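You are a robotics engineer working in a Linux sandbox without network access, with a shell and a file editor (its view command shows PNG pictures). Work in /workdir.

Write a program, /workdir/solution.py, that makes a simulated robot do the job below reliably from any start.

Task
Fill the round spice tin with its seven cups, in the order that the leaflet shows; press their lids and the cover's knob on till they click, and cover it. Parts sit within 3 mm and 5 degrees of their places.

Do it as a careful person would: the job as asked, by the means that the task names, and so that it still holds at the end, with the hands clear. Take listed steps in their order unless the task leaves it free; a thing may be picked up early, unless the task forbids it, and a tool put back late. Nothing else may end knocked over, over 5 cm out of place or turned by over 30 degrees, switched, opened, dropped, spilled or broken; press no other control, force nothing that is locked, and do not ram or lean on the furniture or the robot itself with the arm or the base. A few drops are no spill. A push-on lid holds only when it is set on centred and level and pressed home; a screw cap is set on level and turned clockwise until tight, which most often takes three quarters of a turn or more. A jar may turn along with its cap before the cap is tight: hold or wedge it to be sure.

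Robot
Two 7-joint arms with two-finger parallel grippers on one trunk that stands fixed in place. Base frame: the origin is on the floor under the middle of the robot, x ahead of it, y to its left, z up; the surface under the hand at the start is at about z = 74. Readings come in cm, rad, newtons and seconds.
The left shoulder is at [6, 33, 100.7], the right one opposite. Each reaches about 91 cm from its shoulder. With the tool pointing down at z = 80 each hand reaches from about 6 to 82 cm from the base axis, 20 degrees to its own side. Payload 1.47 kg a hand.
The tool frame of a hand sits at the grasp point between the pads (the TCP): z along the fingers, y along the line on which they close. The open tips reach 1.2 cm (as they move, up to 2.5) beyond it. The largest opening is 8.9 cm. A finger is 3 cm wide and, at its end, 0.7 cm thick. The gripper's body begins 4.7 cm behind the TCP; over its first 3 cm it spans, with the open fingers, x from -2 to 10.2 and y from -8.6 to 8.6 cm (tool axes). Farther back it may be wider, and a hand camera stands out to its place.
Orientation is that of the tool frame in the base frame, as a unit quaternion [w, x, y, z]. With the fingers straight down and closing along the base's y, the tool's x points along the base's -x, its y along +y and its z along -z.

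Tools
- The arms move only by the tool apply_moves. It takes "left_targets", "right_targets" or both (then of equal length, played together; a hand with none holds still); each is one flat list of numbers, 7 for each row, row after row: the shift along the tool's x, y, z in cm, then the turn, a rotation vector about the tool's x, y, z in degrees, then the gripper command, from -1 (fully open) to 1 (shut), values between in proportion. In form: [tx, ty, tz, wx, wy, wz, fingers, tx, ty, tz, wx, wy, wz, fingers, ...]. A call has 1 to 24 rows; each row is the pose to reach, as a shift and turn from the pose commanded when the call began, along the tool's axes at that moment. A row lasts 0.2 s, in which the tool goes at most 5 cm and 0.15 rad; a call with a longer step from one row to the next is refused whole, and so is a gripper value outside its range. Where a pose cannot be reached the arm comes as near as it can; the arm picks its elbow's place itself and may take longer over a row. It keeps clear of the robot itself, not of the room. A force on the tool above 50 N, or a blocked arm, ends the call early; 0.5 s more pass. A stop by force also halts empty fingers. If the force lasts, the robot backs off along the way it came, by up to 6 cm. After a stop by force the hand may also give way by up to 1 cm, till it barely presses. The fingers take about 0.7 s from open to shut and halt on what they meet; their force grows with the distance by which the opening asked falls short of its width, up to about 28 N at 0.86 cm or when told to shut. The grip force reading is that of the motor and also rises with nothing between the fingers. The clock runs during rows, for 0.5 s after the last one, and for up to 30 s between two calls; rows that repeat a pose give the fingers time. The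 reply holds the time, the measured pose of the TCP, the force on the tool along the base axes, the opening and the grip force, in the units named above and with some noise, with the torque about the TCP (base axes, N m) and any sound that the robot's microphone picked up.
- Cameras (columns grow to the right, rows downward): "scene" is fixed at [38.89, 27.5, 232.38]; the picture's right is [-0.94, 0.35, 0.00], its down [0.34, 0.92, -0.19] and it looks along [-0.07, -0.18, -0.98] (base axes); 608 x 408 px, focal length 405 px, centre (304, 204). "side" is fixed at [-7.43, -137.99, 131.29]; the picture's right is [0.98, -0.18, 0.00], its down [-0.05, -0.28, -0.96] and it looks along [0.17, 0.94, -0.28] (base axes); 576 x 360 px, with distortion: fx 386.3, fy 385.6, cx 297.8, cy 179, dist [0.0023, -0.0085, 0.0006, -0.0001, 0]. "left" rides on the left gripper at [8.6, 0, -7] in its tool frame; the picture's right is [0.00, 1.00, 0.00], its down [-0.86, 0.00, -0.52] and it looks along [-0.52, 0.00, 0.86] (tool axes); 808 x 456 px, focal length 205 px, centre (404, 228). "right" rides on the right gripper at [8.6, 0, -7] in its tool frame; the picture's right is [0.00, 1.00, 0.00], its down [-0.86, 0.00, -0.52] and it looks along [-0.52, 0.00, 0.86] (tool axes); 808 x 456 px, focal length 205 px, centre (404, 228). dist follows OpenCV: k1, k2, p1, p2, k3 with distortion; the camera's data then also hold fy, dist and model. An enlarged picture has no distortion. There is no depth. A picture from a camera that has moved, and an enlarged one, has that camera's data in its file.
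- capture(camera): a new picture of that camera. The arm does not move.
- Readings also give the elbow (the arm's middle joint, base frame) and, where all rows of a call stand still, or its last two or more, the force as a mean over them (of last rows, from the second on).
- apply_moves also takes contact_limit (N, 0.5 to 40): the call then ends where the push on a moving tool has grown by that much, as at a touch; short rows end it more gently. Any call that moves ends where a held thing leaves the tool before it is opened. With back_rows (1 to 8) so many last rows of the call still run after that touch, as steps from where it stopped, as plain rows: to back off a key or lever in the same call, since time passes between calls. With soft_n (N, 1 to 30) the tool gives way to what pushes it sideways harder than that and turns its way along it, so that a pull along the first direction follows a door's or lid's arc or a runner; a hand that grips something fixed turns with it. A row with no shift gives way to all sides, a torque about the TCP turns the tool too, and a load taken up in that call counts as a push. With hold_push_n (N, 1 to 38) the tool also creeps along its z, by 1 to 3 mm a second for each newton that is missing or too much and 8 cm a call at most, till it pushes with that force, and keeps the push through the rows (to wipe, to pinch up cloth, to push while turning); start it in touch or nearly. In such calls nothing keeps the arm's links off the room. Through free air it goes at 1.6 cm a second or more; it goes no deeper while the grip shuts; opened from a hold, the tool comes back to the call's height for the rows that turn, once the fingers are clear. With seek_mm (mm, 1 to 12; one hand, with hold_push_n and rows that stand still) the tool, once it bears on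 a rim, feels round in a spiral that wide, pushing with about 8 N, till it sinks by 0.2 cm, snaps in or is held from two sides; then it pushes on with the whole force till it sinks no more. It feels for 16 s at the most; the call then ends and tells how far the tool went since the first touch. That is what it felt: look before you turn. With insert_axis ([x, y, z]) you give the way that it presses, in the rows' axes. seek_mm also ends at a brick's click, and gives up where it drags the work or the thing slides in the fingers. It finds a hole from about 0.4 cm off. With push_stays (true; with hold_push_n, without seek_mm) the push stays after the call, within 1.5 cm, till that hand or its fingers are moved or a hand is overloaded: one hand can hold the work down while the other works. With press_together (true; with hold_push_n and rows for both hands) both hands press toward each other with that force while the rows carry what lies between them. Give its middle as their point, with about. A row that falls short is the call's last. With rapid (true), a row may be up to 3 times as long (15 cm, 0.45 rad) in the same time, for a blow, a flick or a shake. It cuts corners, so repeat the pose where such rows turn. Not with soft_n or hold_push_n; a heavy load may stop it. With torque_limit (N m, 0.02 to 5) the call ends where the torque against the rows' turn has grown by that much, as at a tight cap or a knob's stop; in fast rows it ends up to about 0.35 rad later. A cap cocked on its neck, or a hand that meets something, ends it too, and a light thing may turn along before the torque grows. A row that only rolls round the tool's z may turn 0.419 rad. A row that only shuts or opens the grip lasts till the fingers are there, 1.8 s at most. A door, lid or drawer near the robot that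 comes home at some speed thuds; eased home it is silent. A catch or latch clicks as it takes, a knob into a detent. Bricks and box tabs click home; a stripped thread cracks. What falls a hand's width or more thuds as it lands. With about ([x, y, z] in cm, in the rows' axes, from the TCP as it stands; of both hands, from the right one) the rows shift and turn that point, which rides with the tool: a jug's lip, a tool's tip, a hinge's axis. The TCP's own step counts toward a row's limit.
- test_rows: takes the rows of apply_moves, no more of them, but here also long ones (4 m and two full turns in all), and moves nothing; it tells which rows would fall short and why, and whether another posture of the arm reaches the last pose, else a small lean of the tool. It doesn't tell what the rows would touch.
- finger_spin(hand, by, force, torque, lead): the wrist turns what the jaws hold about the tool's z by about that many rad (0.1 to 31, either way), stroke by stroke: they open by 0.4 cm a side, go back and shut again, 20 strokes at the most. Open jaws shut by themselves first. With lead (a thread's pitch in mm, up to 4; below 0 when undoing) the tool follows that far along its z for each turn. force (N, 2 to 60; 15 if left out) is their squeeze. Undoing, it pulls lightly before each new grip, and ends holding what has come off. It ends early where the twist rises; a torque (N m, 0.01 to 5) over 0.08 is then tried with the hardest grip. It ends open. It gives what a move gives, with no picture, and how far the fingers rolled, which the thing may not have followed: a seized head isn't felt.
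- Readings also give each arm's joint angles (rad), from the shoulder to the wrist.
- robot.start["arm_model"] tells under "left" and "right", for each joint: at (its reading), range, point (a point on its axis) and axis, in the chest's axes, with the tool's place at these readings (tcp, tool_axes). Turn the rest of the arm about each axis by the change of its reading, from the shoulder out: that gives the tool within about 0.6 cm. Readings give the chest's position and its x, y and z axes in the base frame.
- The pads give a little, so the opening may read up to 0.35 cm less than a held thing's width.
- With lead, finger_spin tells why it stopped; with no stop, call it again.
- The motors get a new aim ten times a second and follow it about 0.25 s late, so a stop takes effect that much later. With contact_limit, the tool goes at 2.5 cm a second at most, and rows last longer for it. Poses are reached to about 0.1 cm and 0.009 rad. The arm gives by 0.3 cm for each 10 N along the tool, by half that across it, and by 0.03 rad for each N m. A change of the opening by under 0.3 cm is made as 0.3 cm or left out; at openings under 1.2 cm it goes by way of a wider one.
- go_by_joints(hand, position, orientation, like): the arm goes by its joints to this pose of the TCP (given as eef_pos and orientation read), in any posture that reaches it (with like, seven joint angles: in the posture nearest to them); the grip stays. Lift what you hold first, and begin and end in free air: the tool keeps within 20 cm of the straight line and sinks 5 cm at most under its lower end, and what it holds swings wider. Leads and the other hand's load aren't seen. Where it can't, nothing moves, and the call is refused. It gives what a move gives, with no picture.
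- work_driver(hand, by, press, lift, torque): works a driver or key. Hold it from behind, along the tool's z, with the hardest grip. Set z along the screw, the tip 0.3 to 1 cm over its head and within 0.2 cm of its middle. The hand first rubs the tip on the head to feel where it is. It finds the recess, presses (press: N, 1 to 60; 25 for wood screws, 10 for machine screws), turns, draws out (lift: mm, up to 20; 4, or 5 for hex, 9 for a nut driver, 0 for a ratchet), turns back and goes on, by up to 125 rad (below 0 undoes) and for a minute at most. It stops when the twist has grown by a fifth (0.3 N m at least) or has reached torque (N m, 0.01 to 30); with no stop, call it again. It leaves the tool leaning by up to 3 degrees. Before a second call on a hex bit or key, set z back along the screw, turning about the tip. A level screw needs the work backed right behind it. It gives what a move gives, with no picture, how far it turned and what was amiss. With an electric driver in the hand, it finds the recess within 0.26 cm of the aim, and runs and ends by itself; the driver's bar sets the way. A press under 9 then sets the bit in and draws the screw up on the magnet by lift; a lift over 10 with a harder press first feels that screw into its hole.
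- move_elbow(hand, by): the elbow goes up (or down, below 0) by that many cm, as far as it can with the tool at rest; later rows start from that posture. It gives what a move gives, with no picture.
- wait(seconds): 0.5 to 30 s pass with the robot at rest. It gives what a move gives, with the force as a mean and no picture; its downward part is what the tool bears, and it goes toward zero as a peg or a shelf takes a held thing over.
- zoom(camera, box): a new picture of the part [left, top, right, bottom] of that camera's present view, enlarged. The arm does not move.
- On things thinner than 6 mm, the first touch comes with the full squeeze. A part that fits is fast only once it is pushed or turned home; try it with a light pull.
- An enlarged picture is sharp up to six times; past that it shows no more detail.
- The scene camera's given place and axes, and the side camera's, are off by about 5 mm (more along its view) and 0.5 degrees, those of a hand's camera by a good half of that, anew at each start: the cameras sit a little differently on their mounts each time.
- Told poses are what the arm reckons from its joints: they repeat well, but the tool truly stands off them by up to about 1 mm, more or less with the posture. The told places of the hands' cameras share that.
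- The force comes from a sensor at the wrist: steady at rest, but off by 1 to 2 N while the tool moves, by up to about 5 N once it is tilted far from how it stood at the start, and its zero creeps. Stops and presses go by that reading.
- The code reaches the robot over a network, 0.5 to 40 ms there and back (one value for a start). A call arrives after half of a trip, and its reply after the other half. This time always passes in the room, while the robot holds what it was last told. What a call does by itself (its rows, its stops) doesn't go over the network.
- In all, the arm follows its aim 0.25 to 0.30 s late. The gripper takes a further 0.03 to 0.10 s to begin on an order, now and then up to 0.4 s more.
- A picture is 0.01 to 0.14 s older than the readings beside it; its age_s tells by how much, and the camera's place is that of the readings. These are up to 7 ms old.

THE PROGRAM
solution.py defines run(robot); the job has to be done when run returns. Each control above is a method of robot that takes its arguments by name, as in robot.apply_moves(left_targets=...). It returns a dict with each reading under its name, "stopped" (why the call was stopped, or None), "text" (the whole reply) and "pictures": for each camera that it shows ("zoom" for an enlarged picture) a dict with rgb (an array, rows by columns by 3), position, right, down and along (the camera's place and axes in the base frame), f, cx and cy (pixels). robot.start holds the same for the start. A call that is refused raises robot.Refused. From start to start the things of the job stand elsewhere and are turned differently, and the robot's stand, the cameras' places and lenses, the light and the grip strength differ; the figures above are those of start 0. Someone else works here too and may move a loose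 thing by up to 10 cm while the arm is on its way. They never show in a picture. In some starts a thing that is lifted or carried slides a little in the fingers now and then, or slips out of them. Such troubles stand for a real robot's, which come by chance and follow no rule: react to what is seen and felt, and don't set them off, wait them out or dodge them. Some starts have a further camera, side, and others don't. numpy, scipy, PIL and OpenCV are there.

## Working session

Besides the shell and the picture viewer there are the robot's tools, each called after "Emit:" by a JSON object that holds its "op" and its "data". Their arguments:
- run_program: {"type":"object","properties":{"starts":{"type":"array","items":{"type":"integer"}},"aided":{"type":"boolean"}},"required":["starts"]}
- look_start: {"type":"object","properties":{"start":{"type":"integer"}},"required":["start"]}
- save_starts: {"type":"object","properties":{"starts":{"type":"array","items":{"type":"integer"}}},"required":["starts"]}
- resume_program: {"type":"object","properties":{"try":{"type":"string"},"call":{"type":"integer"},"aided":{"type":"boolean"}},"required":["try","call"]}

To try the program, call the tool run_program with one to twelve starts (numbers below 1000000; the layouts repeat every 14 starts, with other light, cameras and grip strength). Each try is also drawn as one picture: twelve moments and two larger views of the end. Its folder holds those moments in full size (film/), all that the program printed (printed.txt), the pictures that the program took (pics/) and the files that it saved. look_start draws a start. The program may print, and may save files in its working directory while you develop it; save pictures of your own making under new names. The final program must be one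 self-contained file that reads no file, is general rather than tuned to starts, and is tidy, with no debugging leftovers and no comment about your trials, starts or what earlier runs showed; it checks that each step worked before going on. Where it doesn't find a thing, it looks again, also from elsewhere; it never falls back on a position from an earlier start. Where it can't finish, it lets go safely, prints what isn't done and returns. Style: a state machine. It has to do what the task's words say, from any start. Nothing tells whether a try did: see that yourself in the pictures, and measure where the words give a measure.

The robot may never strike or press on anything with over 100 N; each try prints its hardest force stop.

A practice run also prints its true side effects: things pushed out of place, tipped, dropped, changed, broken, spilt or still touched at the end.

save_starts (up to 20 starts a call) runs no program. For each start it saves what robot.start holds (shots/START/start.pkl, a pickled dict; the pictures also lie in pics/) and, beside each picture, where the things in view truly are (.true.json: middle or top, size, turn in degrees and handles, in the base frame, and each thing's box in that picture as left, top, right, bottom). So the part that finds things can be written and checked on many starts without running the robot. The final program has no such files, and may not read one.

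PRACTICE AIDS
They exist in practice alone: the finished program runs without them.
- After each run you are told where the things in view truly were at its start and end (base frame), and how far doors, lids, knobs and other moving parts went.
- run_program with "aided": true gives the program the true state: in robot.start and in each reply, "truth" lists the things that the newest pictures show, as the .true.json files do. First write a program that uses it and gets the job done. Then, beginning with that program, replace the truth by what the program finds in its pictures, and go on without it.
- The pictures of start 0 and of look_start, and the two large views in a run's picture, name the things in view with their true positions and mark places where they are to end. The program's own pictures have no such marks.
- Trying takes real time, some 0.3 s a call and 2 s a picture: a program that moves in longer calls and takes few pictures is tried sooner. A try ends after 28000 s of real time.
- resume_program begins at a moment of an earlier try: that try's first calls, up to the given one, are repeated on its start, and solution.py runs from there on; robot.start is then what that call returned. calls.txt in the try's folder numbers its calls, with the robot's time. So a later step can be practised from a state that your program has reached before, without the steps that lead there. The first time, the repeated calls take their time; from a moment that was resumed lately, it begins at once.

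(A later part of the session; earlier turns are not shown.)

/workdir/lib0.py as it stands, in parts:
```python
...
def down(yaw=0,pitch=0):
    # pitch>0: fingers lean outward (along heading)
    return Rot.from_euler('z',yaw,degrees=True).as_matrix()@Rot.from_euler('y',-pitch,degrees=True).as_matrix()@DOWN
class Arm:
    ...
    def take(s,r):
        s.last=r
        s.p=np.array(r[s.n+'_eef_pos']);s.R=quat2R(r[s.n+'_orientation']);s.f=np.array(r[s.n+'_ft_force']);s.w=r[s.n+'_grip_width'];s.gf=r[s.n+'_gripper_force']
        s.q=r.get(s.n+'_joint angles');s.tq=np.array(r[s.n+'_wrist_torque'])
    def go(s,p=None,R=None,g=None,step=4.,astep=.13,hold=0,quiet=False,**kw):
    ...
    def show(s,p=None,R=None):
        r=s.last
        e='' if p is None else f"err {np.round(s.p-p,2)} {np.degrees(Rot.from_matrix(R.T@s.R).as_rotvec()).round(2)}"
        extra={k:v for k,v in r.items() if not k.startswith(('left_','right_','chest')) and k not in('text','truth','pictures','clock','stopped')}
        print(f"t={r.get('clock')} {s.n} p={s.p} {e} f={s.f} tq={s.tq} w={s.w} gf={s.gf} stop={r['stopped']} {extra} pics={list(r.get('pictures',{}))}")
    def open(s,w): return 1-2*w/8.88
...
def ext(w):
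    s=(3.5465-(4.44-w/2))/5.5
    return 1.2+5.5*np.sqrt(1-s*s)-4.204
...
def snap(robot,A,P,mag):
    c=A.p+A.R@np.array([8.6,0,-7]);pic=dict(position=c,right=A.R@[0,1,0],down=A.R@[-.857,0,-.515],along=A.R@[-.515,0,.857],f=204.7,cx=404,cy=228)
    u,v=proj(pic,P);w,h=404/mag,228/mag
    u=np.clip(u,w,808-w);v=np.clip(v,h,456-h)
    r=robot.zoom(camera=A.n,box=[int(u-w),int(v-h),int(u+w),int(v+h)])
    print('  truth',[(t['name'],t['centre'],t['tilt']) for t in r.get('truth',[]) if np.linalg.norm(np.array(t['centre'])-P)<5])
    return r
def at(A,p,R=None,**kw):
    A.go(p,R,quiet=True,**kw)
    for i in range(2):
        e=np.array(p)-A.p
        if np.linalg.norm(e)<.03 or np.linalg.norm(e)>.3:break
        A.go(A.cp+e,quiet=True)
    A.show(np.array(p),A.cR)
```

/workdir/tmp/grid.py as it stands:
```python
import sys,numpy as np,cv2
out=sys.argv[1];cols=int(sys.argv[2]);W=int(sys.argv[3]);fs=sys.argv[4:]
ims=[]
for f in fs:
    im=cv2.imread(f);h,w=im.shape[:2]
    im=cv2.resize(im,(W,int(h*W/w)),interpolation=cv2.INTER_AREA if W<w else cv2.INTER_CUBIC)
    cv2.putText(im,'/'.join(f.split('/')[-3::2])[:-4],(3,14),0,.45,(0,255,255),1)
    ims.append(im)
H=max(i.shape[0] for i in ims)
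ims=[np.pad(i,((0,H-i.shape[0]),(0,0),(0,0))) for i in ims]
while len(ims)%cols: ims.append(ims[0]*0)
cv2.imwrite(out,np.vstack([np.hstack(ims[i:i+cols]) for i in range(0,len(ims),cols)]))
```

Emit:
{"op": "run_program", "data": {"starts": [0], "aided": true}}

```text
start 0: the program ran to its end; ended at 133 s after 103 calls; force stops 0; side effects: none; picture: runs/005_start0/film.png
truly, at the start (base frame, cm): turmeric cup middle [49.8, 9.3, 76.0], turned 69.0 degrees; chilli powder cup middle [79.5, -31.6, 76.0], turned 130.0 degrees; urad dal cup middle [47.4, -14.9, 76.0], turned -18.0 degrees; mustard seed cup middle [48.1, -7.6, 76.0], turned 92.0 degrees; masoor dal cup middle [61.7, -30.0, 76.0], turned 100.0 degrees; cardamom cup middle [34.7, -10.8, 76.0], turned -34.0 degrees; cumin cup middle [48.3, 0.2, 76.0], turned 101.0 degrees; big steel cover middle [71.0, 25.7, 75.2], turned 87.0 degrees; window cup lid middle [53.9, 17.6, 75.0], turned -72.0 degrees; window cup lid middle [41.6, 15.5, 75.0], turned 76.0 degrees; window cup lid middle [53.8, 30.5, 75.0], turned 179.0 degrees; window cup lid middle [91.5, -23.9, 75.0], turned -48.0 degrees; window cup lid middle [63.1, -22.3, 75.0], turned -81.0 degrees; window cup lid middle [71.2, -23.0, 75.0], turned -25.0 degrees; window cup lid middle [62.6, -11.9, 75.0], turned -179.0 degrees; black cover knob middle [76.0, -16.4, 75.4], turned -174.0 degrees
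truly, at the end (base frame, cm): turmeric cup middle [64.4, -1.0, 76.4], turned 58.0 degrees; chilli powder cup middle [79.5, -31.6, 76.0], turned 130.0 degrees; urad dal cup middle [47.4, -14.9, 76.0], turned -18.0 degrees; mustard seed cup middle [48.1, -7.6, 76.0], turned 92.0 degrees; masoor dal cup middle [61.7, -30.0, 76.0], turned 100.0 degrees; cardamom cup middle [34.7, -10.8, 76.0], turned -34.0 degrees; cumin cup middle [48.3, 0.2, 76.0], turned 101.0 degrees; big steel cover middle [71.4, 25.7, 75.2], turned 87.0 degrees; window cup lid middle [64.4, -1.0, 78.7], turned -83.0 degrees; window cup lid middle [41.6, 15.5, 75.0], turned 76.0 degrees; window cup lid middle [53.8, 30.5, 75.0], turned 179.0 degrees; window cup lid middle [91.5, -23.9, 75.0], turned -48.0 degrees; window cup lid middle [63.1, -22.3, 75.0], turned -81.0 degrees; window cup lid middle [71.2, -23.0, 75.0], turned -25.0 degrees; window cup lid middle [62.2, -13.3, 75.0], turned -172.0 degrees; black cover knob middle [76.0, -16.4, 75.4], turned -174.0 degrees
s allow a turn about the tool's z of": [1.92, -4.887]} pics=[]
t=111.2 left p=[70.99 25.61 77.03] err [ 0.02 -0.07  0.26] [0.16 0.16 0.  ] f=[-0.8 -0.3  4. ] tq=[ 0.04 -0.01  0.  ] w=3.47 gf=7.8 stop=None {"left joints allow a turn about the tool's z of": [1.92, -4.887]} pics=[]
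  truth [('big steel cover', [71.5, 25.7, 75.2], 0)]
t=112.8 left p=[70.9  25.67 86.  ] err [-0.09  0.06 -0.03] [-0.08  0.08  0.  ] f=[-0.1 -0.2 -0.2] tq=[ 0.03 -0.01  0.  ] w=3.45 gf=10.3 stop=None {"left joints allow a turn about the tool's z of": [1.745, -4.887]} pics=[]
t=114.3 left p=[70.92 25.66 86.01]  f=[0.1 0.  0. ] tq=[0.   0.01 0.  ] w=3.45 gf=10.4 stop=None {} pics=[]
  truth []
t=118.9 left p=[64.98  2.29 85.99] err [-0.02 -0.06 -0.02] [0. 0. 0.] f=[ 0.  -0.2  0. ] tq=[0.02 0.   0.  ] w=3.45 gf=10.3 stop=None {"left joints allow a turn about the tool's z of": [2.094, -4.538]} pics=[]
  truth [('window cup lid', [64.5, -1.2, 78.7], 0)]
t=124.3 left p=[64.95  2.35 80.02] err [-0.02 -0.    0.05] [0.08 0.08 0.  ] f=[-0.7  0.4  1.4] tq=[-0.02  0.02 -0.01] w=3.4 gf=9.9 stop=None {"left joints allow a turn about the tool's z of": [2.269, -4.538]} pics=[]
t=125.5 left p=[64.94  2.39 79.95] err [-0.03  0.04  0.1 ] [0. 0. 0.] f=[-0.7  0.3  1.6] tq=[ 0.    0.01 -0.01] w=3.4 gf=9.7 stop=None {"left joints allow a turn about the tool's z of": [2.269, -4.538]} pics=[]
t=126.6 left p=[64.91  2.38 79.79] err [-0.06  0.03  0.06] [0.08 0.08 0.  ] f=[-1.1  0.2  2.1] tq=[ 0.    0.   -0.01] w=3.4 gf=8.3 stop=None {"left joints allow a turn about the tool's z of": [2.269, -4.538]} pics=[]
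t=127.8 left p=[64.96  2.37 79.71] err [-0.01  0.02  0.1 ] [0.08 0.08 0.  ] f=[-0.7  0.2  2. ] tq=[ 0.    0.01 -0.01] w=3.4 gf=8.7 stop=None {"left joints allow a turn about the tool's z of": [2.269, -4.538]} pics=[]
t=128.9 left p=[64.97  2.36 79.63] err [0.   0.01 0.14] [0.16 0.16 0.  ] f=[-1.   0.5  2.7] tq=[-0.02  0.01 -0.01] w=3.4 gf=7.9 stop=None {"left joints allow a turn about the tool's z of": [2.269, -4.538]} pics=[]
t=131.3 left p=[64.94  2.31 79.63] err [-0.03 -0.04  0.14] [0.08 0.08 0.  ] f=[-1.   0.1  4. ] tq=[-0.02  0.06 -0.02] w=5.24 gf=1.3 stop=None {"left joints allow a turn about the tool's z of": [2.269, -4.538]} pics=[]
t=132.6 left p=[64.85  2.33 91.58] err [-0.09  0.02 -0.05] [ 0.16 -0.    0.  ] f=[-0.1 -0.2 -0.5] tq=[0.05 0.   0.  ] w=4.99 gf=0.1 stop=None {"left joints allow a turn about the tool's z of": [2.094, -4.363]} pics=[]
  truth [('window cup lid', [64.4, -1.0, 78.7], 0)]
```

```bash
cd /workdir; sed -e 's/{"[a-z]* joints allow[^}]*}//' -e 's/pics=\[\]//' -e 's/stop=None//' runs/005_start0/printed.txt | grep -v '^right_\|^left_\|^chest\|^clock' | cut -c1-330 | head -70; d=runs/005_start0/pics;  python3 tmp/grid.py tmp/g.png 3 600 $(ls $d/*zoom.png | head -12)
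```

```text
t=2.4 left p=[49.83  9.26 84.97] err [ 0.03 -0.04 -0.03] [-0.04 -0.16 -0.  ] f=[ 0.   0.1 -0.1] tq=[-0.02  0.    0.  ] w=6.0 gf=0.0   
t=4.1 left p=[49.81  9.3  78.82] err [0.01 0.   0.01] [ 0.06 -0.1   0.16] f=[-0.1 -0.1  0. ] tq=[ 0.02 -0.01  0.  ] w=6.0 gf=0.1   
t=5.8 left p=[49.83  9.29 78.82] err [ 0.08 -0.03  0.04] [0.26 0.02 0.16] f=[-0.2 -0.2  2.2] tq=[ 0.06 -0.06  0.  ] w=4.53 gf=27.9   
  truth [('turmeric cup', [49.9, 9.3, 76.0], 0)]
t=7.0 left p=[49.77  9.33 86.94] err [-0.03  0.03 -0.06] [0.1  0.06 0.16] f=[ 0.1  0.  -0.7] tq=[0.01 0.02 0.  ] w=4.53 gf=27.6   
t=8.5 left p=[49.8   9.31 86.94]  f=[-0.1  0.  -0.7] tq=[-0.01 -0.02  0.01] w=4.53 gf=27.8  {} 
t=10.1 left p=[64.96  2.25 86.91] err [-0.04 -0.1  -0.09] [-0.    0.    0.16] f=[ 0.2 -0.2 -0.9] tq=[0.02 0.01 0.  ] w=4.53 gf=28.1   
  truth [('turmeric cup', [65.0, 2.3, 84.1], 0)]
t=12.6 left p=[65.01  2.32 81.6 ] err [ 0.01 -0.03 -0.01] [ 0.06 -0.1   0.16] f=[ 0.   0.  -0.6] tq=[ 0.   -0.01  0.  ] w=4.53 gf=27.4   
  truth [('turmeric cup', [65.0, 2.3, 78.8], 0)]
t=16.2 left p=[65.02  2.33 79.21] err [ 0.05 -0.08  0.87] [ 0.06 -0.1   0.16] f=[ 0.3 -0.2  0. ] tq=[0.   0.02 0.  ] w=4.53 gf=28.0 stop=stopped in row 15 (left hand): the force on the tool changed by as much as was asked; the commanded pose now lies on the row's line, as far along as the tool got  
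left joints allow a turn about the tool's z of: [1.571, -5.061]
stopped in row 15 (left hand): the force on the tool changed by as much as was asked; the commanded pose now lies on the row's line, as far along as the tool got
t=17.5 left p=[64.95  2.38 79.22] err [-0.07  0.05  0.01] [0. 0. 0.] f=[0.1 0.1 0. ] tq=[-0.01  0.03  0.  ] w=5.24 gf=0.0   
t=18.5 left p=[64.94  2.37 86.92] err [-0.06  0.02 -0.08] [0. 0. 0.] f=[ 0.  -0.1 -0.4] tq=[ 0.01 -0.01  0.  ] w=5.24 gf=0.1   
  truth [('turmeric cup', [65.1, 2.3, 76.4], 0)]
t=20.2 left p=[53.8  17.59 84.97] err [-0.1  -0.01 -0.03] [ 0.2   0.11 -0.06] f=[-0.1 -0.2  0. ] tq=[ 0.03 -0.01  0.  ] w=2.65 gf=0.1   
t=21.1 left p=[53.9  17.61 78.08] err [ 0.    0.01 -0.  ] [ 0.1   0.06 -0.06] f=[0.1 0.1 0.3] tq=[-0.02  0.    0.  ] w=2.65 gf=0.0   
t=23.6 left p=[53.85 17.65 77.36] err [-0.05  0.05  0.48] [0.04 0.16 0.1 ] f=[-0.2 -0.2  0.4] tq=[ 0.04 -0.01  0.01] w=2.65 gf=0.1 stop=stopped in row 9 (left hand): the force on the tool changed by as much as was asked; the commanded pose now lies on the row's line, as far along as the tool got  
t=24.3 left p=[53.83 17.65 77.48] err [-0.02  0.   -0.03] [0. 0. 0.] f=[-0.2 -0.1  0. ] tq=[ 0.03 -0.03  0.01] w=2.65 gf=0.2   
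t=25.5 left p=[53.83 17.65 77.48] err [-0.02  0.   -0.03] [0. 0. 0.] f=[-0.3 -0.1  0.1] tq=[ 0.03 -0.06  0.01] w=1.24 gf=27.7   
  truth [('window cup lid', [53.9, 17.6, 75.0], 0)]
t=26.4 left p=[53.85 17.57 85.04] err [-0.05 -0.03  0.04] [-0.1  -0.06  0.  ] f=[ 0.   0.2 -0.1] tq=[-0.03  0.    0.  ] w=1.24 gf=27.8   
t=28.0 left p=[65.03  2.31 84.99] err [ 0.03 -0.04 -0.01] [-0.04 -0.16  0.  ] f=[ 0.2 -0.1  0.2] tq=[0.   0.02 0.  ] w=1.24 gf=28.0   
t=31.9 left p=[64.96  2.42 82.65] err [-0.04  0.07  0.05] [-0.04 -0.16  0.  ] f=[ 0.  -0.1  0.1] tq=[0.04 0.01 0.  ] w=1.24 gf=28.0   
  truth [('turmeric cup', [65.1, 2.3, 76.4], 0), ('window cup lid', [65.0, 2.4, 80.2], 0)]
t=35.5 left p=[64.99  2.36 81.28] err [ 0.05 -0.05  0.64] [-0.04 -0.16  0.  ] f=[0.  0.  0.1] tq=[ 0.01 -0.01  0.  ] w=1.24 gf=28.0 stop=stopped in row 15 (left hand): the force on the tool changed by as much as was asked; the commanded pose now lies on the row's line, as far along as the tool got  
t=36.6 left p=[65.    2.36 81.27] err [0.01 0.   0.11] [0. 0. 0.] f=[-0.1  0.1  2.3] tq=[0.02 0.01 0.  ] w=1.24 gf=27.7   
t=37.8 left p=[65.    2.35 81.27] err [ 0.01 -0.01  0.23] [0. 0. 0.] f=[-0.7  0.5  3.7] tq=[0.02 0.02 0.  ] w=1.24 gf=27.5   
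t=38.9 left p=[65.02  2.34 81.27] err [ 0.03 -0.02  0.35] [0. 0. 0.] f=[-1.2  0.8  5.3] tq=[0.03 0.05 0.  ] w=1.24 gf=28.1   
t=40.1 left p=[65.02  2.34 81.26] err [ 0.03 -0.02  0.46] [ 0.26  0.01 -0.1 ] f=[-1.2  0.7  7.2] tq=[0.08 0.05 0.  ] w=1.24 gf=28.2   
t=41.2 left p=[65.03  2.33 81.26] err [ 0.04 -0.03  0.58] [ 0.26  0.01 -0.1 ] f=[-1.7  1.1  8.5] tq=[0.06 0.08 0.  ] w=1.24 gf=27.9   
t=42.4 left p=[65.05  2.35 81.26] err [ 0.06 -0.01  0.7 ] [ 0.26  0.01 -0.1 ] f=[-2.2  1.4  9.8] tq=[0.07 0.1  0.  ] w=1.24 gf=27.7   
t=43.5 left p=[65.08  2.33 81.26] err [ 0.09 -0.03  0.82] [ 0.26  0.01 -0.1 ] f=[-2.8  1.7 11.3] tq=[0.08 0.11 0.  ] w=1.24 gf=27.6   
t=44.7 left p=[65.13  2.31 81.26] err [ 0.14 -0.05  0.94] [ 0.36  0.07 -0.  ] f=[-3.2  1.9 12.6] tq=[0.1  0.12 0.  ] w=1.24 gf=28.0   
t=45.9 left p=[65.14  2.3  81.25] err [ 0.15 -0.06  1.05] [ 0.41 -0.03 -0.  ] f=[-2.7  1.8 13.4] tq=[0.08 0.1  0.  ] w=1.24 gf=27.9   
t=47.0 left p=[65.2   2.28 81.22] err [ 0.21 -0.08  1.14] [ 0.51  0.03 -0.  ] f=[-3.8  2.3 16.1] tq=[0.1 0.1 0. ] w=1.24 gf=27.5   
  truth [('turmeric cup', [65.2, 2.3, 76.4], 0), ('window cup lid', [65.2, 2.2, 78.8], 0)]
t=48.4 left p=[65.16  2.26 81.47] err [-0.04 -0.02 -0.05] [ 0.04  0.16 -0.  ] f=[-0.2  0.   0.1] tq=[ 0.02 -0.03  0.01] w=2.6 gf=0.1   
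t=49.3 left p=[64.96  2.39 87.03] err [-0.04  0.04  0.03] [ 0.16 -0.04 -0.16] f=[-0.2 -0.3 -0.3] tq=[ 0.05 -0.03 -0.01] w=2.6 gf=0.1   
  truth [('turmeric cup', [65.2, 2.3, 76.4], 0), ('window cup lid', [65.2, 2.3, 78.7], 0)]
t=51.9 left p=[44.92 24.96 99.98] err [-0.08 -0.04 -0.02] [ 0.2   0.11 -0.16] f=[-0.3 -0.1  0. ] tq=[ 0.02 -0.04  0.  ] w=2.65 gf=0.1   
t=55.0 right p=[ 53.43 -18.74  99.67] err [-6.57  1.26  4.67] [ 0.1  -0.24 38.66] f=[-0.2  0.2  0. ] tq=[-0.05 -0.02  0.  ] w=8.88 gf=0.0  {'right hand out of reach, approached as far as the arm can': 'row 9 (row 9: joint 7 at its end (1 is at the shoulder); short by 0.6 cm and 0.052 rad)', "right joints allow a turn about the t
t=56.6 right p=[ 53.45 -18.76  99.57] err [-6.55  1.24  4.57] [  0.31  -0.26 128.66] f=[-0.1  0.  -0.1] tq=[ 0.   -0.01  0.  ] w=8.88 gf=0.1  {'right hand out of reach, approached as far as the arm can': 'row 1 (row 1: joint 7 at its end (1 is at the shoulder); short by 0.5 cm and 0.122 rad)', "right joints allow a turn about th
t=57.9 right p=[ 53.49 -18.71  99.55] err [-22.09  -2.24  13.11] [-11.22  -5.39 128.27] f=[-0.2  0.1  0.1] tq=[-0.02 -0.02  0.01] w=4.49 gf=0.1  {'right hand out of reach, approached as far as the arm can': 'row 1 (row 1: joint 7 at its end (1 is at the shoulder); short by 1.4 cm and 0.122 rad)', "right joints allow a turn about
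t=58.7 right p=[ 53.61 -18.78  99.32] err [-21.97  -2.31  21.68] [0. 0. 0.] f=[-0.3 -0.2 -0.2] tq=[ 0.03 -0.03  0.  ] w=4.49 gf=0.0  {'right hand out of reach, approached as far as the arm can': 'row 1 (row 1: joint 7 at its end (1 is at the shoulder); short by 3.6 cm and 0.0 rad)', "right joints allow a turn about the tool's z 
t=59.8 right p=[ 53.61 -18.78  99.32] err [0. 0. 0.] [0. 0. 0.] f=[-0.4  0.  -0.2] tq=[-0.01 -0.04  0.  ] w=0.0 gf=22.0   
  truth [('black cover knob', [76.0, -16.4, 75.4], 0)]
t=60.6 right p=[ 53.73 -18.82  99.11] err [-21.85  -2.35  12.67] [0. 0. 0.] f=[-0.5 -0.1 -0.2] tq=[ 0.01 -0.06  0.  ] w=0.0 gf=22.0  {'right hand out of reach, approached as far as the arm can': 'row 1 (row 1: joint 7 at its end (1 is at the shoulder); short by 3.5 cm and 0.0 rad)', "right joints allow a turn about the tool's z 
t=62.1 right p=[55.45 -4.07 86.39] err [-0.13  0.   -0.05] [-0.12  0.2   0.1 ] f=[-0.4  0.2 -0.1] tq=[-0.02 -0.05  0.  ] w=0.0 gf=21.5   
t=63.1 right p=[55.47 -4.05 78.5 ] err [-0.11  0.02  0.06] [-0.16  0.04 -0.06] f=[-0.4 -0.4  0.1] tq=[ 0.03 -0.02  0.  ] w=0.0 gf=21.5   
t=65.2 right p=[55.47 -4.06 77.86] err [-0.11  0.01  0.92] [-0.16  0.04  0.1 ] f=[-0.1 -0.3 -0.1] tq=[ 0.05 -0.01  0.  ] w=0.0 gf=22.1 stop=stopped in row 8 (right hand): the force on the tool changed by as much as was asked; the commanded pose now lies on the row's line, as far along as the tool got  
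t=66.8 right p=[55.49 -4.09 77.86] err [ 0.02 -0.03  0.  ] [0. 0. 0.] f=[-0.9 -0.8 -0.5] tq=[ 0.03 -0.03 -0.04] w=4.49 gf=0.1   
t=68.1 right p=[55.55 -4.12 92.87] err [ 0.06 -0.03  0.01] [-0.    0.   -0.16] f=[-0.1 -0.1 -0.2] tq=[ 0.   -0.02 -0.01] w=4.49 gf=0.0   
t=70.3 right p=[ 45.03 -30.04 100.03] err [ 0.03 -0.04  0.03] [-0.02 -0.41 -0.1 ] f=[-0.5  0.4 -0.1] tq=[-0.07 -0.06 -0.01] w=4.49 gf=0.1   
t=72.6 left p=[55.96 -4.1  90.09] err [-0.04 -0.1   0.09] [ 0.16 -0.   -0.16] f=[ 0.2 -0.2  0.6] tq=[0.01 0.   0.  ] w=4.53 gf=0.0   
t=76.0 left p=[56.02 -4.04 77.73] err [ 0.02 -0.04  0.06] [ 0.32  0.16 -0.16] f=[ 2.9 -0.9  6.4] tq=[0.02 0.05 0.  ] w=5.08 gf=2.7   
t=81.6 left p=[56.01 -4.12 78.06] err [ 0.16 -0.22  0.68] [-0.24  0.89 -0.4 ] f=[-0.2  1.2 13.5] tq=[-0.16  0.33  0.19] w=3.68 gf=12.4   
  truth []
t=83.0 left p=[55.85 -4.   87.79] err [-0.15  0.   -0.21] [-0.24  0.08  0.16] f=[-0.3 -0.2  0. ] tq=[ 0.05 -0.04  0.01] w=3.45 gf=12.2 stop=stopped in row 3 (left hand): the held thing left the tool; the commanded pose is now the measured one  
t=85.4 left p=[70.95 25.58 88.  ] err [-0.05 -0.12  0.  ] [0.08 0.24 0.  ] f=[-0.1 -0.4  0. ] tq=[ 0.05 -0.02  0.  ] w=3.45 gf=11.2   
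t=88.0 left p=[70.96 25.7  80.64] err [-0.04  0.   -0.03] [0.   0.16 0.  ] f=[-0.1 -0.1 -0.1] tq=[ 0.02 -0.01  0.  ] w=3.45 gf=11.2   
  truth [('big steel cover', [71.0, 25.7, 75.2], 0)]
t=92.6 left p=[70.96 25.67 78.7 ] err [-0.01 -0.01  0.01] [0.   0.16 0.  ] f=[ 0.  -0.2  0.1] tq=[0.05 0.   0.  ] w=3.45 gf=11.7   
t=93.7 left p=[70.95 25.66 78.59] err [-0.02 -0.02  0.02] [0.   0.16 0.  ] f=[-0.1 -0.2  0. ] tq=[ 0.04 -0.01 -0.01] w=3.45 gf=11.1   
t=94.9 left p=[70.96 25.67 78.49] err [-0.01 -0.01  0.04] [0.   0.16 0.  ] f=[-0.2 -0.1  0. ] tq=[ 0.03 -0.02 -0.01] w=3.45 gf=10.9   
t=96.0 left p=[70.95 25.68 78.28] err [-0.02  0.   -0.05] [0.   0.16 0.  ] f=[-0.2 -0.2  0. ] tq=[ 0.03 -0.02  0.  ] w=3.45 gf=11.3   
t=97.2 left p=[70.94 25.67 78.19] err [-0.03 -0.01 -0.02] [0.   0.16 0.  ] f=[-0.1 -0.2  0.1] tq=[ 0.04 -0.01  0.  ] w=3.45 gf=11.4   
t=98.3 left p=[70.96 25.68 78.08] err [-0.01  0.   -0.01] [0.   0.16 0.  ] f=[0. 0. 0.] tq=[0.02 0.   0.01] w=3.45 gf=11.3   
t=99.5 left p=[70.94 25.67 78.01] err [-0.03 -0.01  0.04] [0.   0.16 0.  ] f=[ 0.1 -0.3  0.1] tq=[0.06 0.01 0.  ] w=3.45 gf=10.9   
```

View /workdir/tmp/g.png

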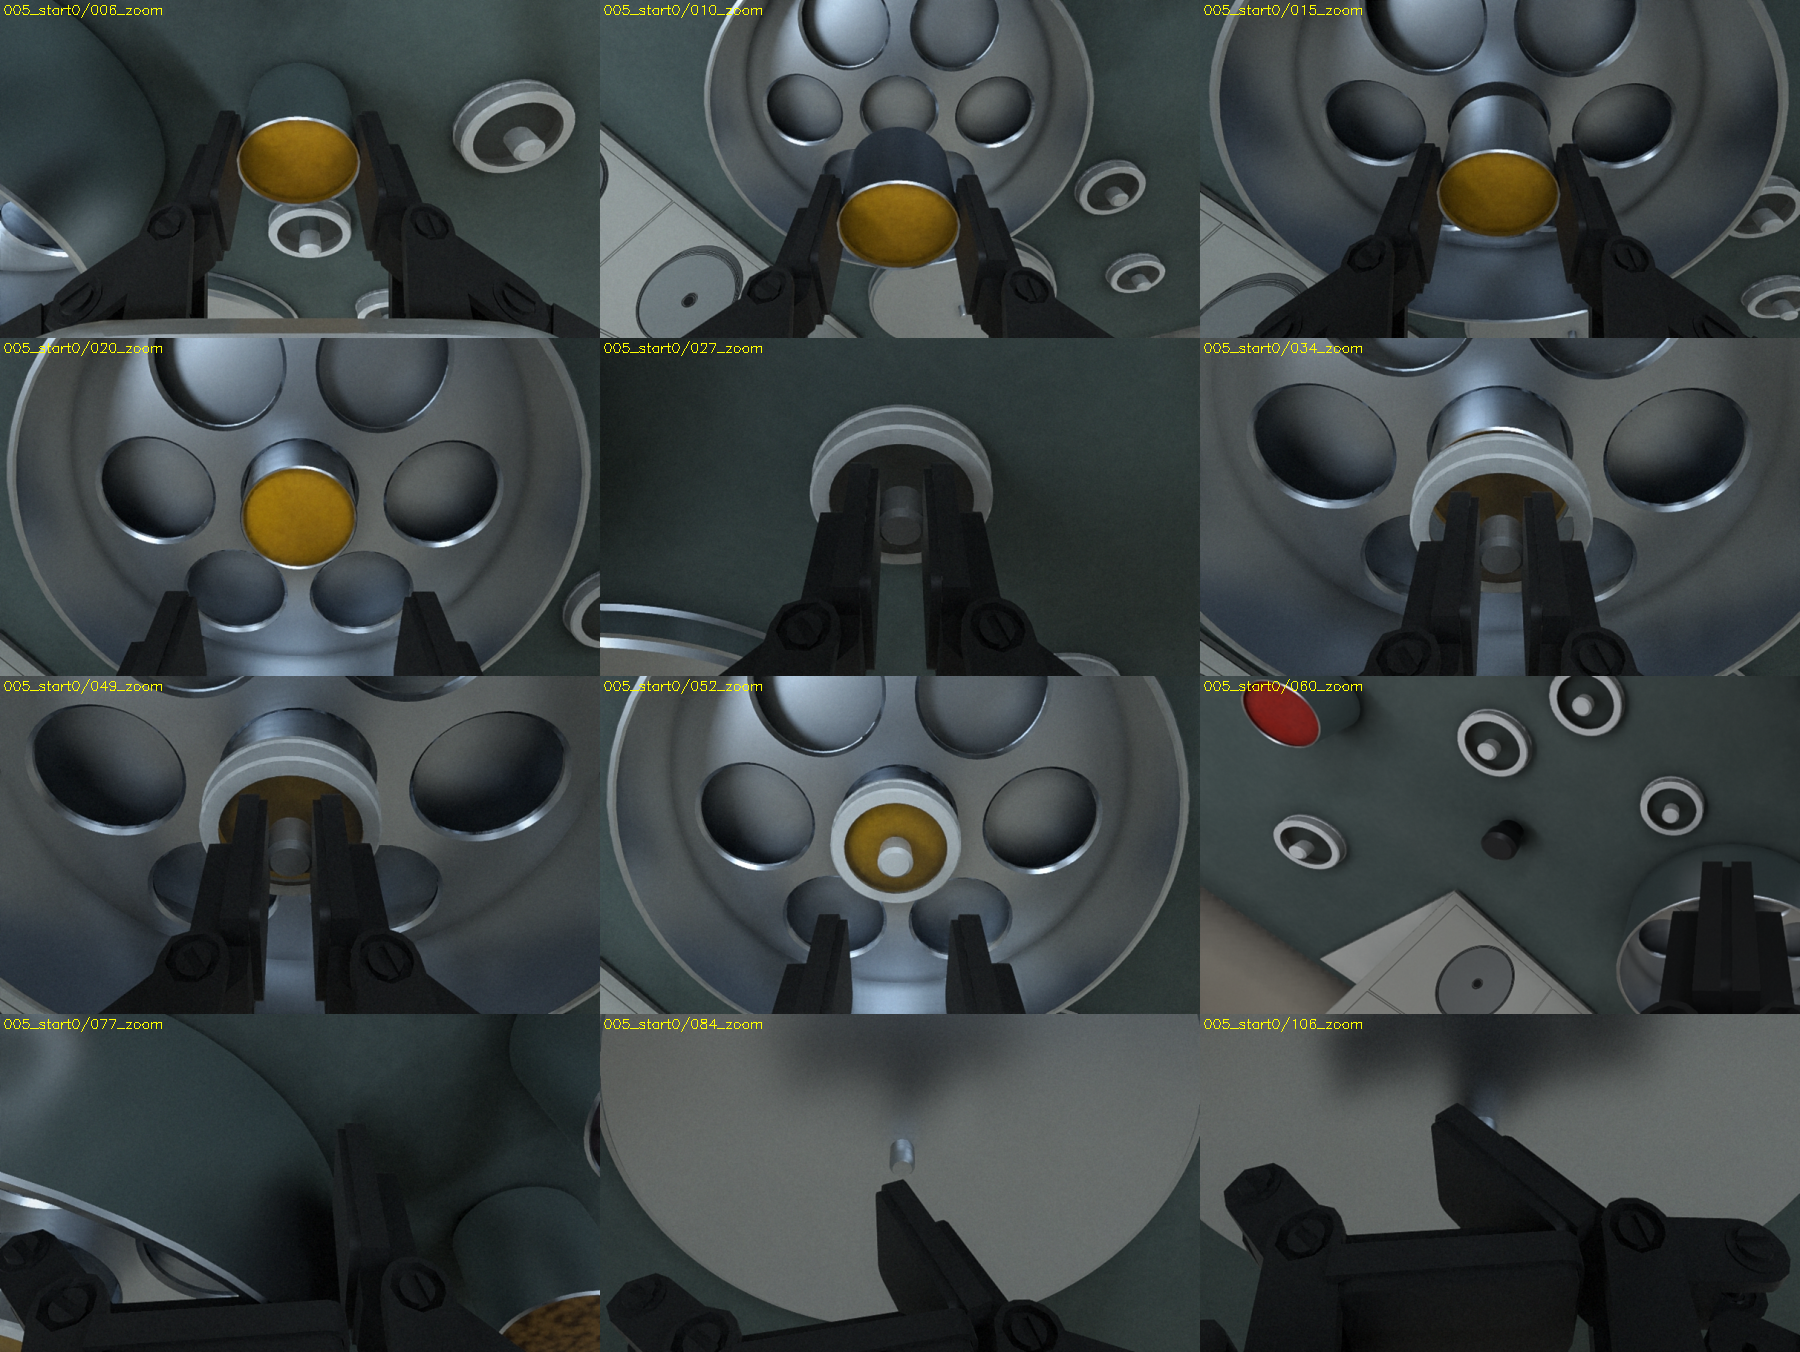

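```bash
cd /workdir; sed -n '24,40p' runs/005_start0/calls.txt; python3 - <<'E'
s=open('lib0.py').read()
s=s.replace("""if not k.startswith(('left_','right_','chest'))""","""if not k.startswith(('left_','right_','chest')) and 'joints allow' not in k""")
s=s.replace(""" stop={r['stopped']} {extra} pics={list(r.get('pictures',{}))}")""",""" {(r['stopped'] or '')[:150]} {extra or ''}")""")
open('lib0.py','w').write(s)
E
cat > exp.py <<'E'
def run(robot):
    L=Arm(robot,'left');Rr=Arm(robot,'right');L.g=1
    L.show()
    T=np.array([65,2.35])
    for F in (10,15,20,25,30,35,38):
        r=L.go(hold=10,hold_push_n=F)
        if 'click' in r['text']: print(r['text']);break
    snap(robot,L,[*T,79],3)
    L.go(L.p+[0,0,.4],step=.1)
    snap(robot,L,[*T,79],3)
    L.go(g=L.open(2.6),hold=3)
    L.go([*T,87])
    snap(robot,L,[*T,78],3)
    L.go([45,25,100])
    p=np.array([76,-16.4]);R=down(190,-10)
    Rr.go([60,-20,95],down(-80,0));Rr.go([60,-20,95],down(-170,0))
    tip=lambda p,R,w: np.array(p)-R[:,2]*ext(w)
    Rr.go(tip([*p,84],R,2.8),R,g=Rr.open(4.5))
    at(Rr,tip([*p,75.2],R,2.8))
    Rr.go(g=1)
    snap(robot,Rr,[*p,76],3)
    S=[42,-25]
    Rr.go(tip([*p,84],R,2.8));Rr.go(tip([*S,84],R,2.8));Rr.go(tip([*S,76],R,2.8))
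    Rr.go(Rr.cp-[0,0,1.5],step=.1,contact_limit=2)
    Rr.go(g=Rr.open(4.5),hold=2);Rr.go(Rr.p+[0,0,15]);Rr.go([45,-60,100])
    p=np.array(S);R=down(90);C=np.array([71,25.7])
    L.go([*p,90],R,g=L.open(4.5));at(L,tip([*p,75.2],R,2.8));L.go(g=1)
    snap(robot,L,[*p,76],3)
    L.go([*p,88]);L.go([*C,88]);at(L,tip([*C,78.2],R,2.8))
    snap(robot,L,[*C,77],3)
    L.go(L.cp-[0,0,2.5],step=.1,contact_limit=2)
    for F in (5,10,15,20,25,30,35,38):
        r=L.go(hold=10,hold_push_n=F)
        if 'click' in r['text']: print(r['text']);break
    snap(robot,L,[*C,77],3)
    L.go(L.p+[0,0,9],step=2); r=robot.wait(seconds=1);L.take(r);L.show()
    snap(robot,L,L.p-[0,0,4],1)
    at(L,[*T,L.p[2]],step=2)
    snap(robot,L,L.p-[0,0,4],1)
    L.go(L.cp-[0,0,5],step=.25,contact_limit=3)
    for F in (5,10,15,20):
        r=L.go(hold=10,hold_push_n=F)
    L.go(L.p+[0,0,.1],g=L.open(5),hold=3);L.go(L.p+[0,0,12])
    snap(robot,L,[*T,81],2)
E
cat lib0.py exp.py > solution.py
```

```text
24 26.4 s apply_moves
25 28.0 s apply_moves
26 29.5 s apply_moves
27 31.1 s apply_moves
28 31.9 s apply_moves
29 31.9 s zoom
30 35.5 s apply_moves
31 36.6 s apply_moves
32 37.8 s apply_moves
33 38.9 s apply_moves
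34 40.1 s apply_moves
35 41.2 s apply_moves
36 42.4 s apply_moves
37 43.5 s apply_moves
38 44.7 s apply_moves
39 45.9 s apply_moves
40 47.0 s apply_moves
```

Emit:
{"op": "resume_program", "data": {"try": "005_start0", "call": 30, "aided": true}}

```text
start 0: the program ran to its end; ended at 161 s after 66 calls; force stops 0; side effects: none; picture: runs/006_start0/film.png
truly, at the start (base frame, cm): turmeric cup middle [49.8, 9.3, 76.0], turned 69.0 degrees; chilli powder cup middle [79.5, -31.6, 76.0], turned 130.0 degrees; urad dal cup middle [47.4, -14.9, 76.0], turned -18.0 degrees; mustard seed cup middle [48.1, -7.6, 76.0], turned 92.0 degrees; masoor dal cup middle [61.7, -30.0, 76.0], turned 100.0 degrees; cardamom cup middle [34.7, -10.8, 76.0], turned -34.0 degrees; cumin cup middle [48.3, 0.2, 76.0], turned 101.0 degrees; big steel cover middle [71.0, 25.7, 75.2], turned 87.0 degrees; window cup lid middle [53.9, 17.6, 75.0], turned -72.0 degrees; window cup lid middle [41.6, 15.5, 75.0], turned 76.0 degrees; window cup lid middle [53.8, 30.5, 75.0], turned 179.0 degrees; window cup lid middle [91.5, -23.9, 75.0], turned -48.0 degrees; window cup lid middle [63.1, -22.3, 75.0], turned -81.0 degrees; window cup lid middle [71.2, -23.0, 75.0], turned -25.0 degrees; window cup lid middle [62.6, -11.9, 75.0], turned -179.0 degrees; black cover knob middle [76.0, -16.4, 75.4], turned -174.0 degrees
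truly, at the end (base frame, cm): turmeric cup middle [60.1, -16.6, 76.4], turned 67.0 degrees; chilli powder cup middle [79.5, -31.6, 76.0], turned 130.0 degrees; urad dal cup middle [47.4, -14.9, 76.0], turned -18.0 degrees; mustard seed cup middle [48.1, -7.6, 76.0], turned 92.0 degrees; masoor dal cup middle [61.7, -30.0, 76.0], turned 100.0 degrees; cardamom cup middle [34.7, -10.8, 76.0], turned -34.0 degrees; cumin cup middle [48.3, 0.2, 76.0], turned 101.0 degrees; big steel cover middle [65.3, 2.3, 75.2], turned 87.0 degrees; window cup lid middle [60.1, -16.6, 78.7], turned -75.0 degrees; window cup lid middle [41.6, 15.5, 75.0], turned 76.0 degrees; window cup lid middle [53.8, 30.5, 75.0], turned 179.0 degrees; window cup lid middle [91.5, -23.9, 75.0], turned -48.0 degrees; window cup lid middle [65.7, -27.5, 75.0], turned -54.0 degrees; window cup lid middle [71.2, -23.0, 75.0], turned -25.0 degrees; window cup lid middle [57.1, -28.5, 75.0], turned -165.0 degrees; black cover knob middle [65.3, 2.3, 76.7], turned -171.0 degrees
 ] w=2.76 gf=28.0  
t=118.2 left p=[71.14 25.68 79.01] err [ 0.1  -0.02 -0.01] [0.08 0.08 0.  ] f=[-6.   0.2 14.5] tq=[0.05 0.22 0.  ] w=2.76 gf=27.7  
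t=120.9 left p=[71.19 25.67 79.  ] err [ 0.05 -0.01 -0.01] [0.24 0.08 0.  ] f=[-7.3  0.1 19.4] tq=[0.06 0.28 0.  ] w=2.76 gf=28.3  
t=123.7 left p=[71.22 25.67 79.  ] err [0.03 0.   0.  ] [ 0.   -0.16  0.  ] f=[-9.7  1.3 23.7] tq=[0.09 0.34 0.  ] w=2.76 gf=28.0  
t=126.5 left p=[71.32 25.67 78.93] err [ 0.1   0.   -0.07] [ 0.32  0.16 -0.  ] f=[-11.8   1.3  29.7] tq=[0.1  0.36 0.  ] w=2.76 gf=27.6  
t=129.2 left p=[71.39 25.6  77.74] err [ 0.07 -0.07 -1.19] [ 0.08 -0.08  0.  ] f=[-12.7   1.1  32.7] tq=[0.15 0.34 0.  ] w=2.71 gf=27.9  {'heard': 'snap'}
t=132.0 left p=[71.58 25.57 77.7 ] err [ 0.19 -0.03 -0.04] [ 0.08 -0.08  0.  ] f=[-12.1   0.7  38.1] tq=[0.16 0.55 0.02] w=2.71 gf=28.2  
  truth [('big steel cover', [71.6, 25.7, 75.2], 0), ('black cover knob', [71.6, 25.7, 76.7], 0)]
t=133.5 left p=[70.95 25.72 83.68] err [-0.63  0.15 -3.02] [-1.13 -0.   -0.  ] f=[-0.3 -0.1 -2.3] tq=[ 0.01 -0.02  0.01] w=2.71 gf=28.0  
t=135.0 left p=[71.02 25.7  83.78]  f=[ 0.  -0.2 -2. ] tq=[0.03 0.01 0.  ] w=2.71 gf=27.6  
  truth [('big steel cover', [71.0, 25.8, 81.2], 1), ('black cover knob', [71.1, 25.8, 82.7], 1)]
t=141.3 left p=[64.94  2.33 83.77] err [-0.06 -0.02 -0.01] [0.08 0.08 0.16] f=[ 0.1 -0.3 -1.9] tq=[0.04 0.02 0.  ] w=2.71 gf=27.9  
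  truth [('big steel cover', [65.0, 2.4, 81.2], 1), ('black cover knob', [65.0, 2.4, 82.7], 0)]
t=145.9 left p=[64.98  2.29 78.74] err [-0.05  0.08 -0.13] [0.08 0.08 0.16] f=[ 0.   0.1 -1.9] tq=[ 0.09 -0.03  0.  ] w=2.71 gf=27.7  
t=148.7 left p=[64.99  2.3  77.72] err [-0.04  0.09 -1.15] [-0.32  0.    0.16] f=[-0.9  0.5  2.9] tq=[ 0.11  0.26 -0.02] w=2.71 gf=27.9  
t=151.4 left p=[65.08  2.28 77.71] err [ 0.09 -0.02 -0.01] [ 0.08  0.08 -0.  ] f=[-0.8  0.7  6.3] tq=[ 0.16  0.36 -0.04] w=2.71 gf=28.0  
t=154.2 left p=[65.17  2.23 77.72] err [ 0.09 -0.05  0.01] [0. 0. 0.] f=[-5.2  3.1 13.3] tq=[ 0.21  0.44 -0.06] w=2.71 gf=27.4  
t=156.9 left p=[65.22  2.21 77.7 ] err [ 0.05 -0.02 -0.02] [0.16 0.   0.  ] f=[-6.9  4.1 18.5] tq=[ 0.24  0.51 -0.07] w=2.71 gf=27.2  
t=158.8 left p=[65.39  2.2  77.4 ] err [ 0.17 -0.01 -0.4 ] [0.81 0.16 0.  ] f=[-0.7  0.9 11.4] tq=[ 0.21 -0.02 -0.04] w=4.71 gf=2.5  
t=160.8 left p=[65.2   2.24 87.86] err [-0.19  0.04 -1.54] [ 0.08 -0.08  0.16] f=[-0.1 -0.2  0.1] tq=[ 0.04 -0.01  0.  ] w=4.99 gf=0.0  
  truth [('black cover knob', [65.3, 2.3, 76.7], 0)]
```

```bash
cd /workdir; cut -c1-260 runs/006_start0/printed.txt | head -42; d=runs/006_start0/pics;  python3 tmp/grid.py tmp/g.png 3 600 $(ls $d/*zoom.png | tail -9)
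```

```text
t=35.5 left p=[65.    2.39 81.3 ]  f=[0.  0.  0.1] tq=[ 0.01 -0.01  0.  ] w=1.24 gf=27.9 stopped in row 15 (left hand): the force on the tool changed by as much as was asked; the commanded pose now lies on the row's line, as far along as t {'stopped in row 15 
t=38.2 left p=[65.14  2.31 81.26] err [ 0.14 -0.08 -0.04] [ 0.41 -0.03 -0.  ] f=[-1.7  1.2  9.9] tq=[0.07 0.08 0.  ] w=1.24 gf=27.3  
t=41.0 left p=[65.19  2.28 81.25] err [ 0.05 -0.03 -0.01] [ 0.26  0.01 -0.06] f=[-3.1  2.  14.7] tq=[0.1  0.09 0.  ] w=1.24 gf=27.3  
t=43.7 left p=[65.16  2.28 81.16] err [-0.03  0.   -0.09] [-0.16  0.04 -0.  ] f=[-7.   4.2 20.2] tq=[0.12 0.17 0.01] w=1.24 gf=27.6  {'heard': 'snap'}
t=46.5 left p=[65.17  2.26 81.07] err [ 0.01 -0.02 -0.09] [-0.1  -0.06  0.16] f=[-10.5   5.8  24.9] tq=[0.18 0.26 0.  ] w=1.24 gf=28.0  
t=49.2 left p=[65.21  2.24 81.06] err [ 0.04 -0.02 -0.01] [ 0.31 -0.09 -0.16] f=[-12.4   6.9  31.2] tq=[ 0.23  0.34 -0.01] w=1.24 gf=27.5  
t=52.0 left p=[65.27  2.19 81.07] err [ 0.06 -0.05  0.01] [0. 0. 0.] f=[-13.4   7.4  34.8] tq=[0.25 0.37 0.  ] w=1.24 gf=27.9  
t=54.8 left p=[65.28  2.2  81.05] err [ 0.01  0.01 -0.02] [0.1  0.06 0.06] f=[-15.    7.4  38.6] tq=[0.27 0.42 0.  ] w=1.24 gf=27.6  
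  truth [('turmeric cup', [65.3, 2.2, 76.4], 0), ('window cup lid', [65.3, 2.2, 78.7], 0)]
t=56.3 left p=[65.28  2.2  81.05] err [ 0.   0.  -0.4] [0. 0. 0.] f=[-11.9   5.8  32.8] tq=[0.23 0.32 0.  ] w=1.24 gf=28.3  
  truth [('turmeric cup', [65.3, 2.2, 76.4], 0), ('window cup lid', [65.3, 2.2, 78.7], 0)]
t=58.8 left p=[65.25  2.21 81.11] err [-0.03  0.01 -0.34] [0. 0. 0.] f=[-0.1 -0.2  0.7] tq=[ 0.01 -0.01  0.  ] w=2.6 gf=0.1  
t=60.5 left p=[64.75  2.42 84.41] err [-0.25  0.07 -2.59] [-0.98  0.1   0.  ] f=[-0.3  0.   0.1] tq=[ 0.01 -0.05  0.  ] w=2.6 gf=0.1  
  truth [('turmeric cup', [65.3, 2.2, 76.4], 0), ('window cup lid', [65.3, 2.2, 78.7], 0)]
t=63.7 left p=[45.05 25.04 99.93] err [ 0.05  0.04 -0.07] [0.04 0.16 0.1 ] f=[-0.2  0.  -0.1] tq=[ 0.02 -0.05  0.  ] w=2.6 gf=0.0  
t=66.5 right p=[ 60.06 -19.98  94.99] err [ 0.06  0.02 -0.01] [ 0.06  0.25 -0.14] f=[-0.3  0.3  0.4] tq=[-0.05 -0.02  0.  ] w=8.88 gf=0.0  
t=69.6 right p=[ 59.97 -19.98  94.96] err [-0.03  0.02 -0.04] [0.09 0.24 0.02] f=[-0.2 -0.2  0.4] tq=[ 0.03 -0.03  0.  ] w=8.88 gf=0.0  
t=71.2 right p=[ 75.57 -16.49  86.44] err [-0.01 -0.02  0.  ] [-0.06 -0.1  -0.03] f=[-0.4 -0.1  0. ] tq=[ 0.02 -0.08 -0.01] w=4.49 gf=0.1  
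t=74.0 right p=[ 75.64 -16.56  77.67] err [ 0.06 -0.09  0.03] [ 0.04  0.14 -0.02] f=[ 0.  -0.1 -0.1] tq=[ 0.01  0.   -0.01] w=4.49 gf=0.0  
t=74.9 right p=[ 75.64 -16.56  77.67] err [0.07 0.   0.04] [ 0.04  0.14 -0.02] f=[ 0.1 -0.1 -0.2] tq=[-0.01  0.   -0.02] w=2.76 gf=28.5  
  truth [('black cover knob', [76.0, -16.5, 75.4], 0)]
t=76.1 right p=[ 75.59 -16.48  86.38] err [ 0.01 -0.01 -0.06] [ 0.05  0.03 -0.02] f=[-0.5  0.1 -0.4] tq=[-0.01 -0.06 -0.02] w=2.76 gf=28.0  
t=79.2 right p=[ 41.61 -25.04  86.45] err [0.03 0.03 0.01] [ 0.04  0.14 -0.02] f=[-0.3 -0.3 -0.4] tq=[ 0.05 -0.04 -0.01] w=2.76 gf=28.0  
t=80.3 right p=[ 41.68 -25.11  78.51] err [ 0.1  -0.04  0.07] [-0.07 -0.1   0.09] f=[ 0.2  0.  -0.3] tq=[ 0.01  0.01 -0.02] w=2.76 gf=27.5  
t=83.0 right p=[ 41.67 -25.04  77.6 ] err [0.09 0.03 0.66] [0.04 0.03 0.09] f=[-0.1 -0.3 -0.1] tq=[ 0.05 -0.01 -0.01] w=2.76 gf=27.7 stopped in row 11 (right hand): the force on the tool changed by as much as was asked; the commanded pose now lies on the row's
t=85.2 right p=[ 41.67 -25.04  77.6 ] err [0. 0. 0.] [0. 0. 0.] f=[-0.1 -0.1  0. ] tq=[ 0.   -0.02 -0.03] w=4.55 gf=0.1  
t=87.0 right p=[ 41.53 -24.98  92.6 ] err [-0.14  0.06  0.  ] [0.11 0.01 0.01] f=[-0.2 -0.2 -0.1] tq=[ 0.04 -0.03 -0.02] w=4.55 gf=0.1  
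t=89.4 right p=[ 45.02 -60.08  99.97] err [ 0.02 -0.08 -0.03] [0.11 0.01 0.01] f=[0.2 0.2 0.4] tq=[-0.01  0.03 -0.02] w=4.55 gf=0.1  
t=93.4 left p=[ 42.04 -24.89  90.22] err [0.04 0.11 0.22] [ 0.08  0.4  -0.08] f=[-0.1 -0.1  0. ] tq=[ 0.02 -0.02 -0.01] w=4.53 gf=0.2  
t=97.2 left p=[ 41.98 -25.01  77.59] err [-0.02 -0.01 -0.08] [-0.08  0.08 -0.08] f=[-0.3  0.   0. ] tq=[ 0.01 -0.04  0.01] w=4.53 gf=0.1  
t=98.1 left p=[ 41.97 -25.01  77.6 ] err [-0.04 -0.01  0.13] [-0.08  0.08 -0.08] f=[-0.3  0.1  0.4] tq=[ 0.01 -0.03  0.01] w=2.76 gf=27.6  
  truth [('black cover knob', [41.9, -25.0, 75.4], 0)]
t=99.3 left p=[ 41.89 -24.96  88.01] err [-0.11  0.04  0.01] [-0.16  0.   -0.16] f=[ 0.   0.  -0.7] tq=[0.02 0.01 0.  ] w=2.76 gf=28.0  
t=103.0 left p=[70.98 25.77 87.99] err [-0.02  0.07 -0.01] [-0.16  0.16 -0.08] f=[-0.1  0.2  0. ] tq=[ 0.   -0.02 -0.01] w=2.76 gf=27.9  
t=105.6 left p=[70.92 25.73 80.65] err [-0.08  0.03 -0.02] [-0.16  0.16 -0.08] f=[ 0.   0.  -0.2] tq=[0.01 0.   0.  ] w=2.76 gf=27.9  
  truth [('big steel cover', [71.0, 25.7, 75.2], 0), ('black cover knob', [71.0, 25.8, 78.4], 0)]
t=109.9 left p=[70.92 25.73 79.03] err [-0.01 -0.01  0.81] [-0.16  0.16 -0.08] f=[ 0.  -0.1 -0.1] tq=[ 0.02  0.01 -0.01] w=2.76 gf=27.6 stopped in row 19 (left hand): the force on the tool changed by as much as was asked; the commanded pose now lies on the row
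t=112.7 left p=[70.97 25.71 79.03] err [ 0.05 -0.02  0.  ] [ 0.16  0.16 -0.08] f=[-1.5 -0.2  5.2] tq=[ 0.03  0.06 -0.01] w=2.76 gf=28.1  
t=115.4 left p=[71.04 25.7  79.02] err [ 0.07 -0.01 -0.01] [ 0.   -0.16  0.  ] f=[-4.   0.2  9.3] tq=[0.03 0.15 0.  ] w=2.76 gf=28.0  
t=118.2 left p=[71.14 25.68 79.01] err [ 0.1  -0.02 -0.01] [0.08 0.08 0.  ] f=[-6.   0.2 14.5] tq=[0.05 0.22 0.  ] w=2.76 gf=27.7  
t=120.9 left p=[71.19 25.67 79.  ] err [ 0.05 -0.01 -0.01] [0.24 0.08 0.  ] f=[-7.3  0.1 19.4] tq=[0.06 0.28 0.  ] w=2.76 gf=28.3  
t=123.7 left p=[71.22 25.67 79.  ] err [0.03 0.   0.  ] [ 0.   -0.16  0.  ] f=[-9.7  1.3 23.7] tq=[0.09 0.34 0.  ] w=2.76 gf=28.0  
```

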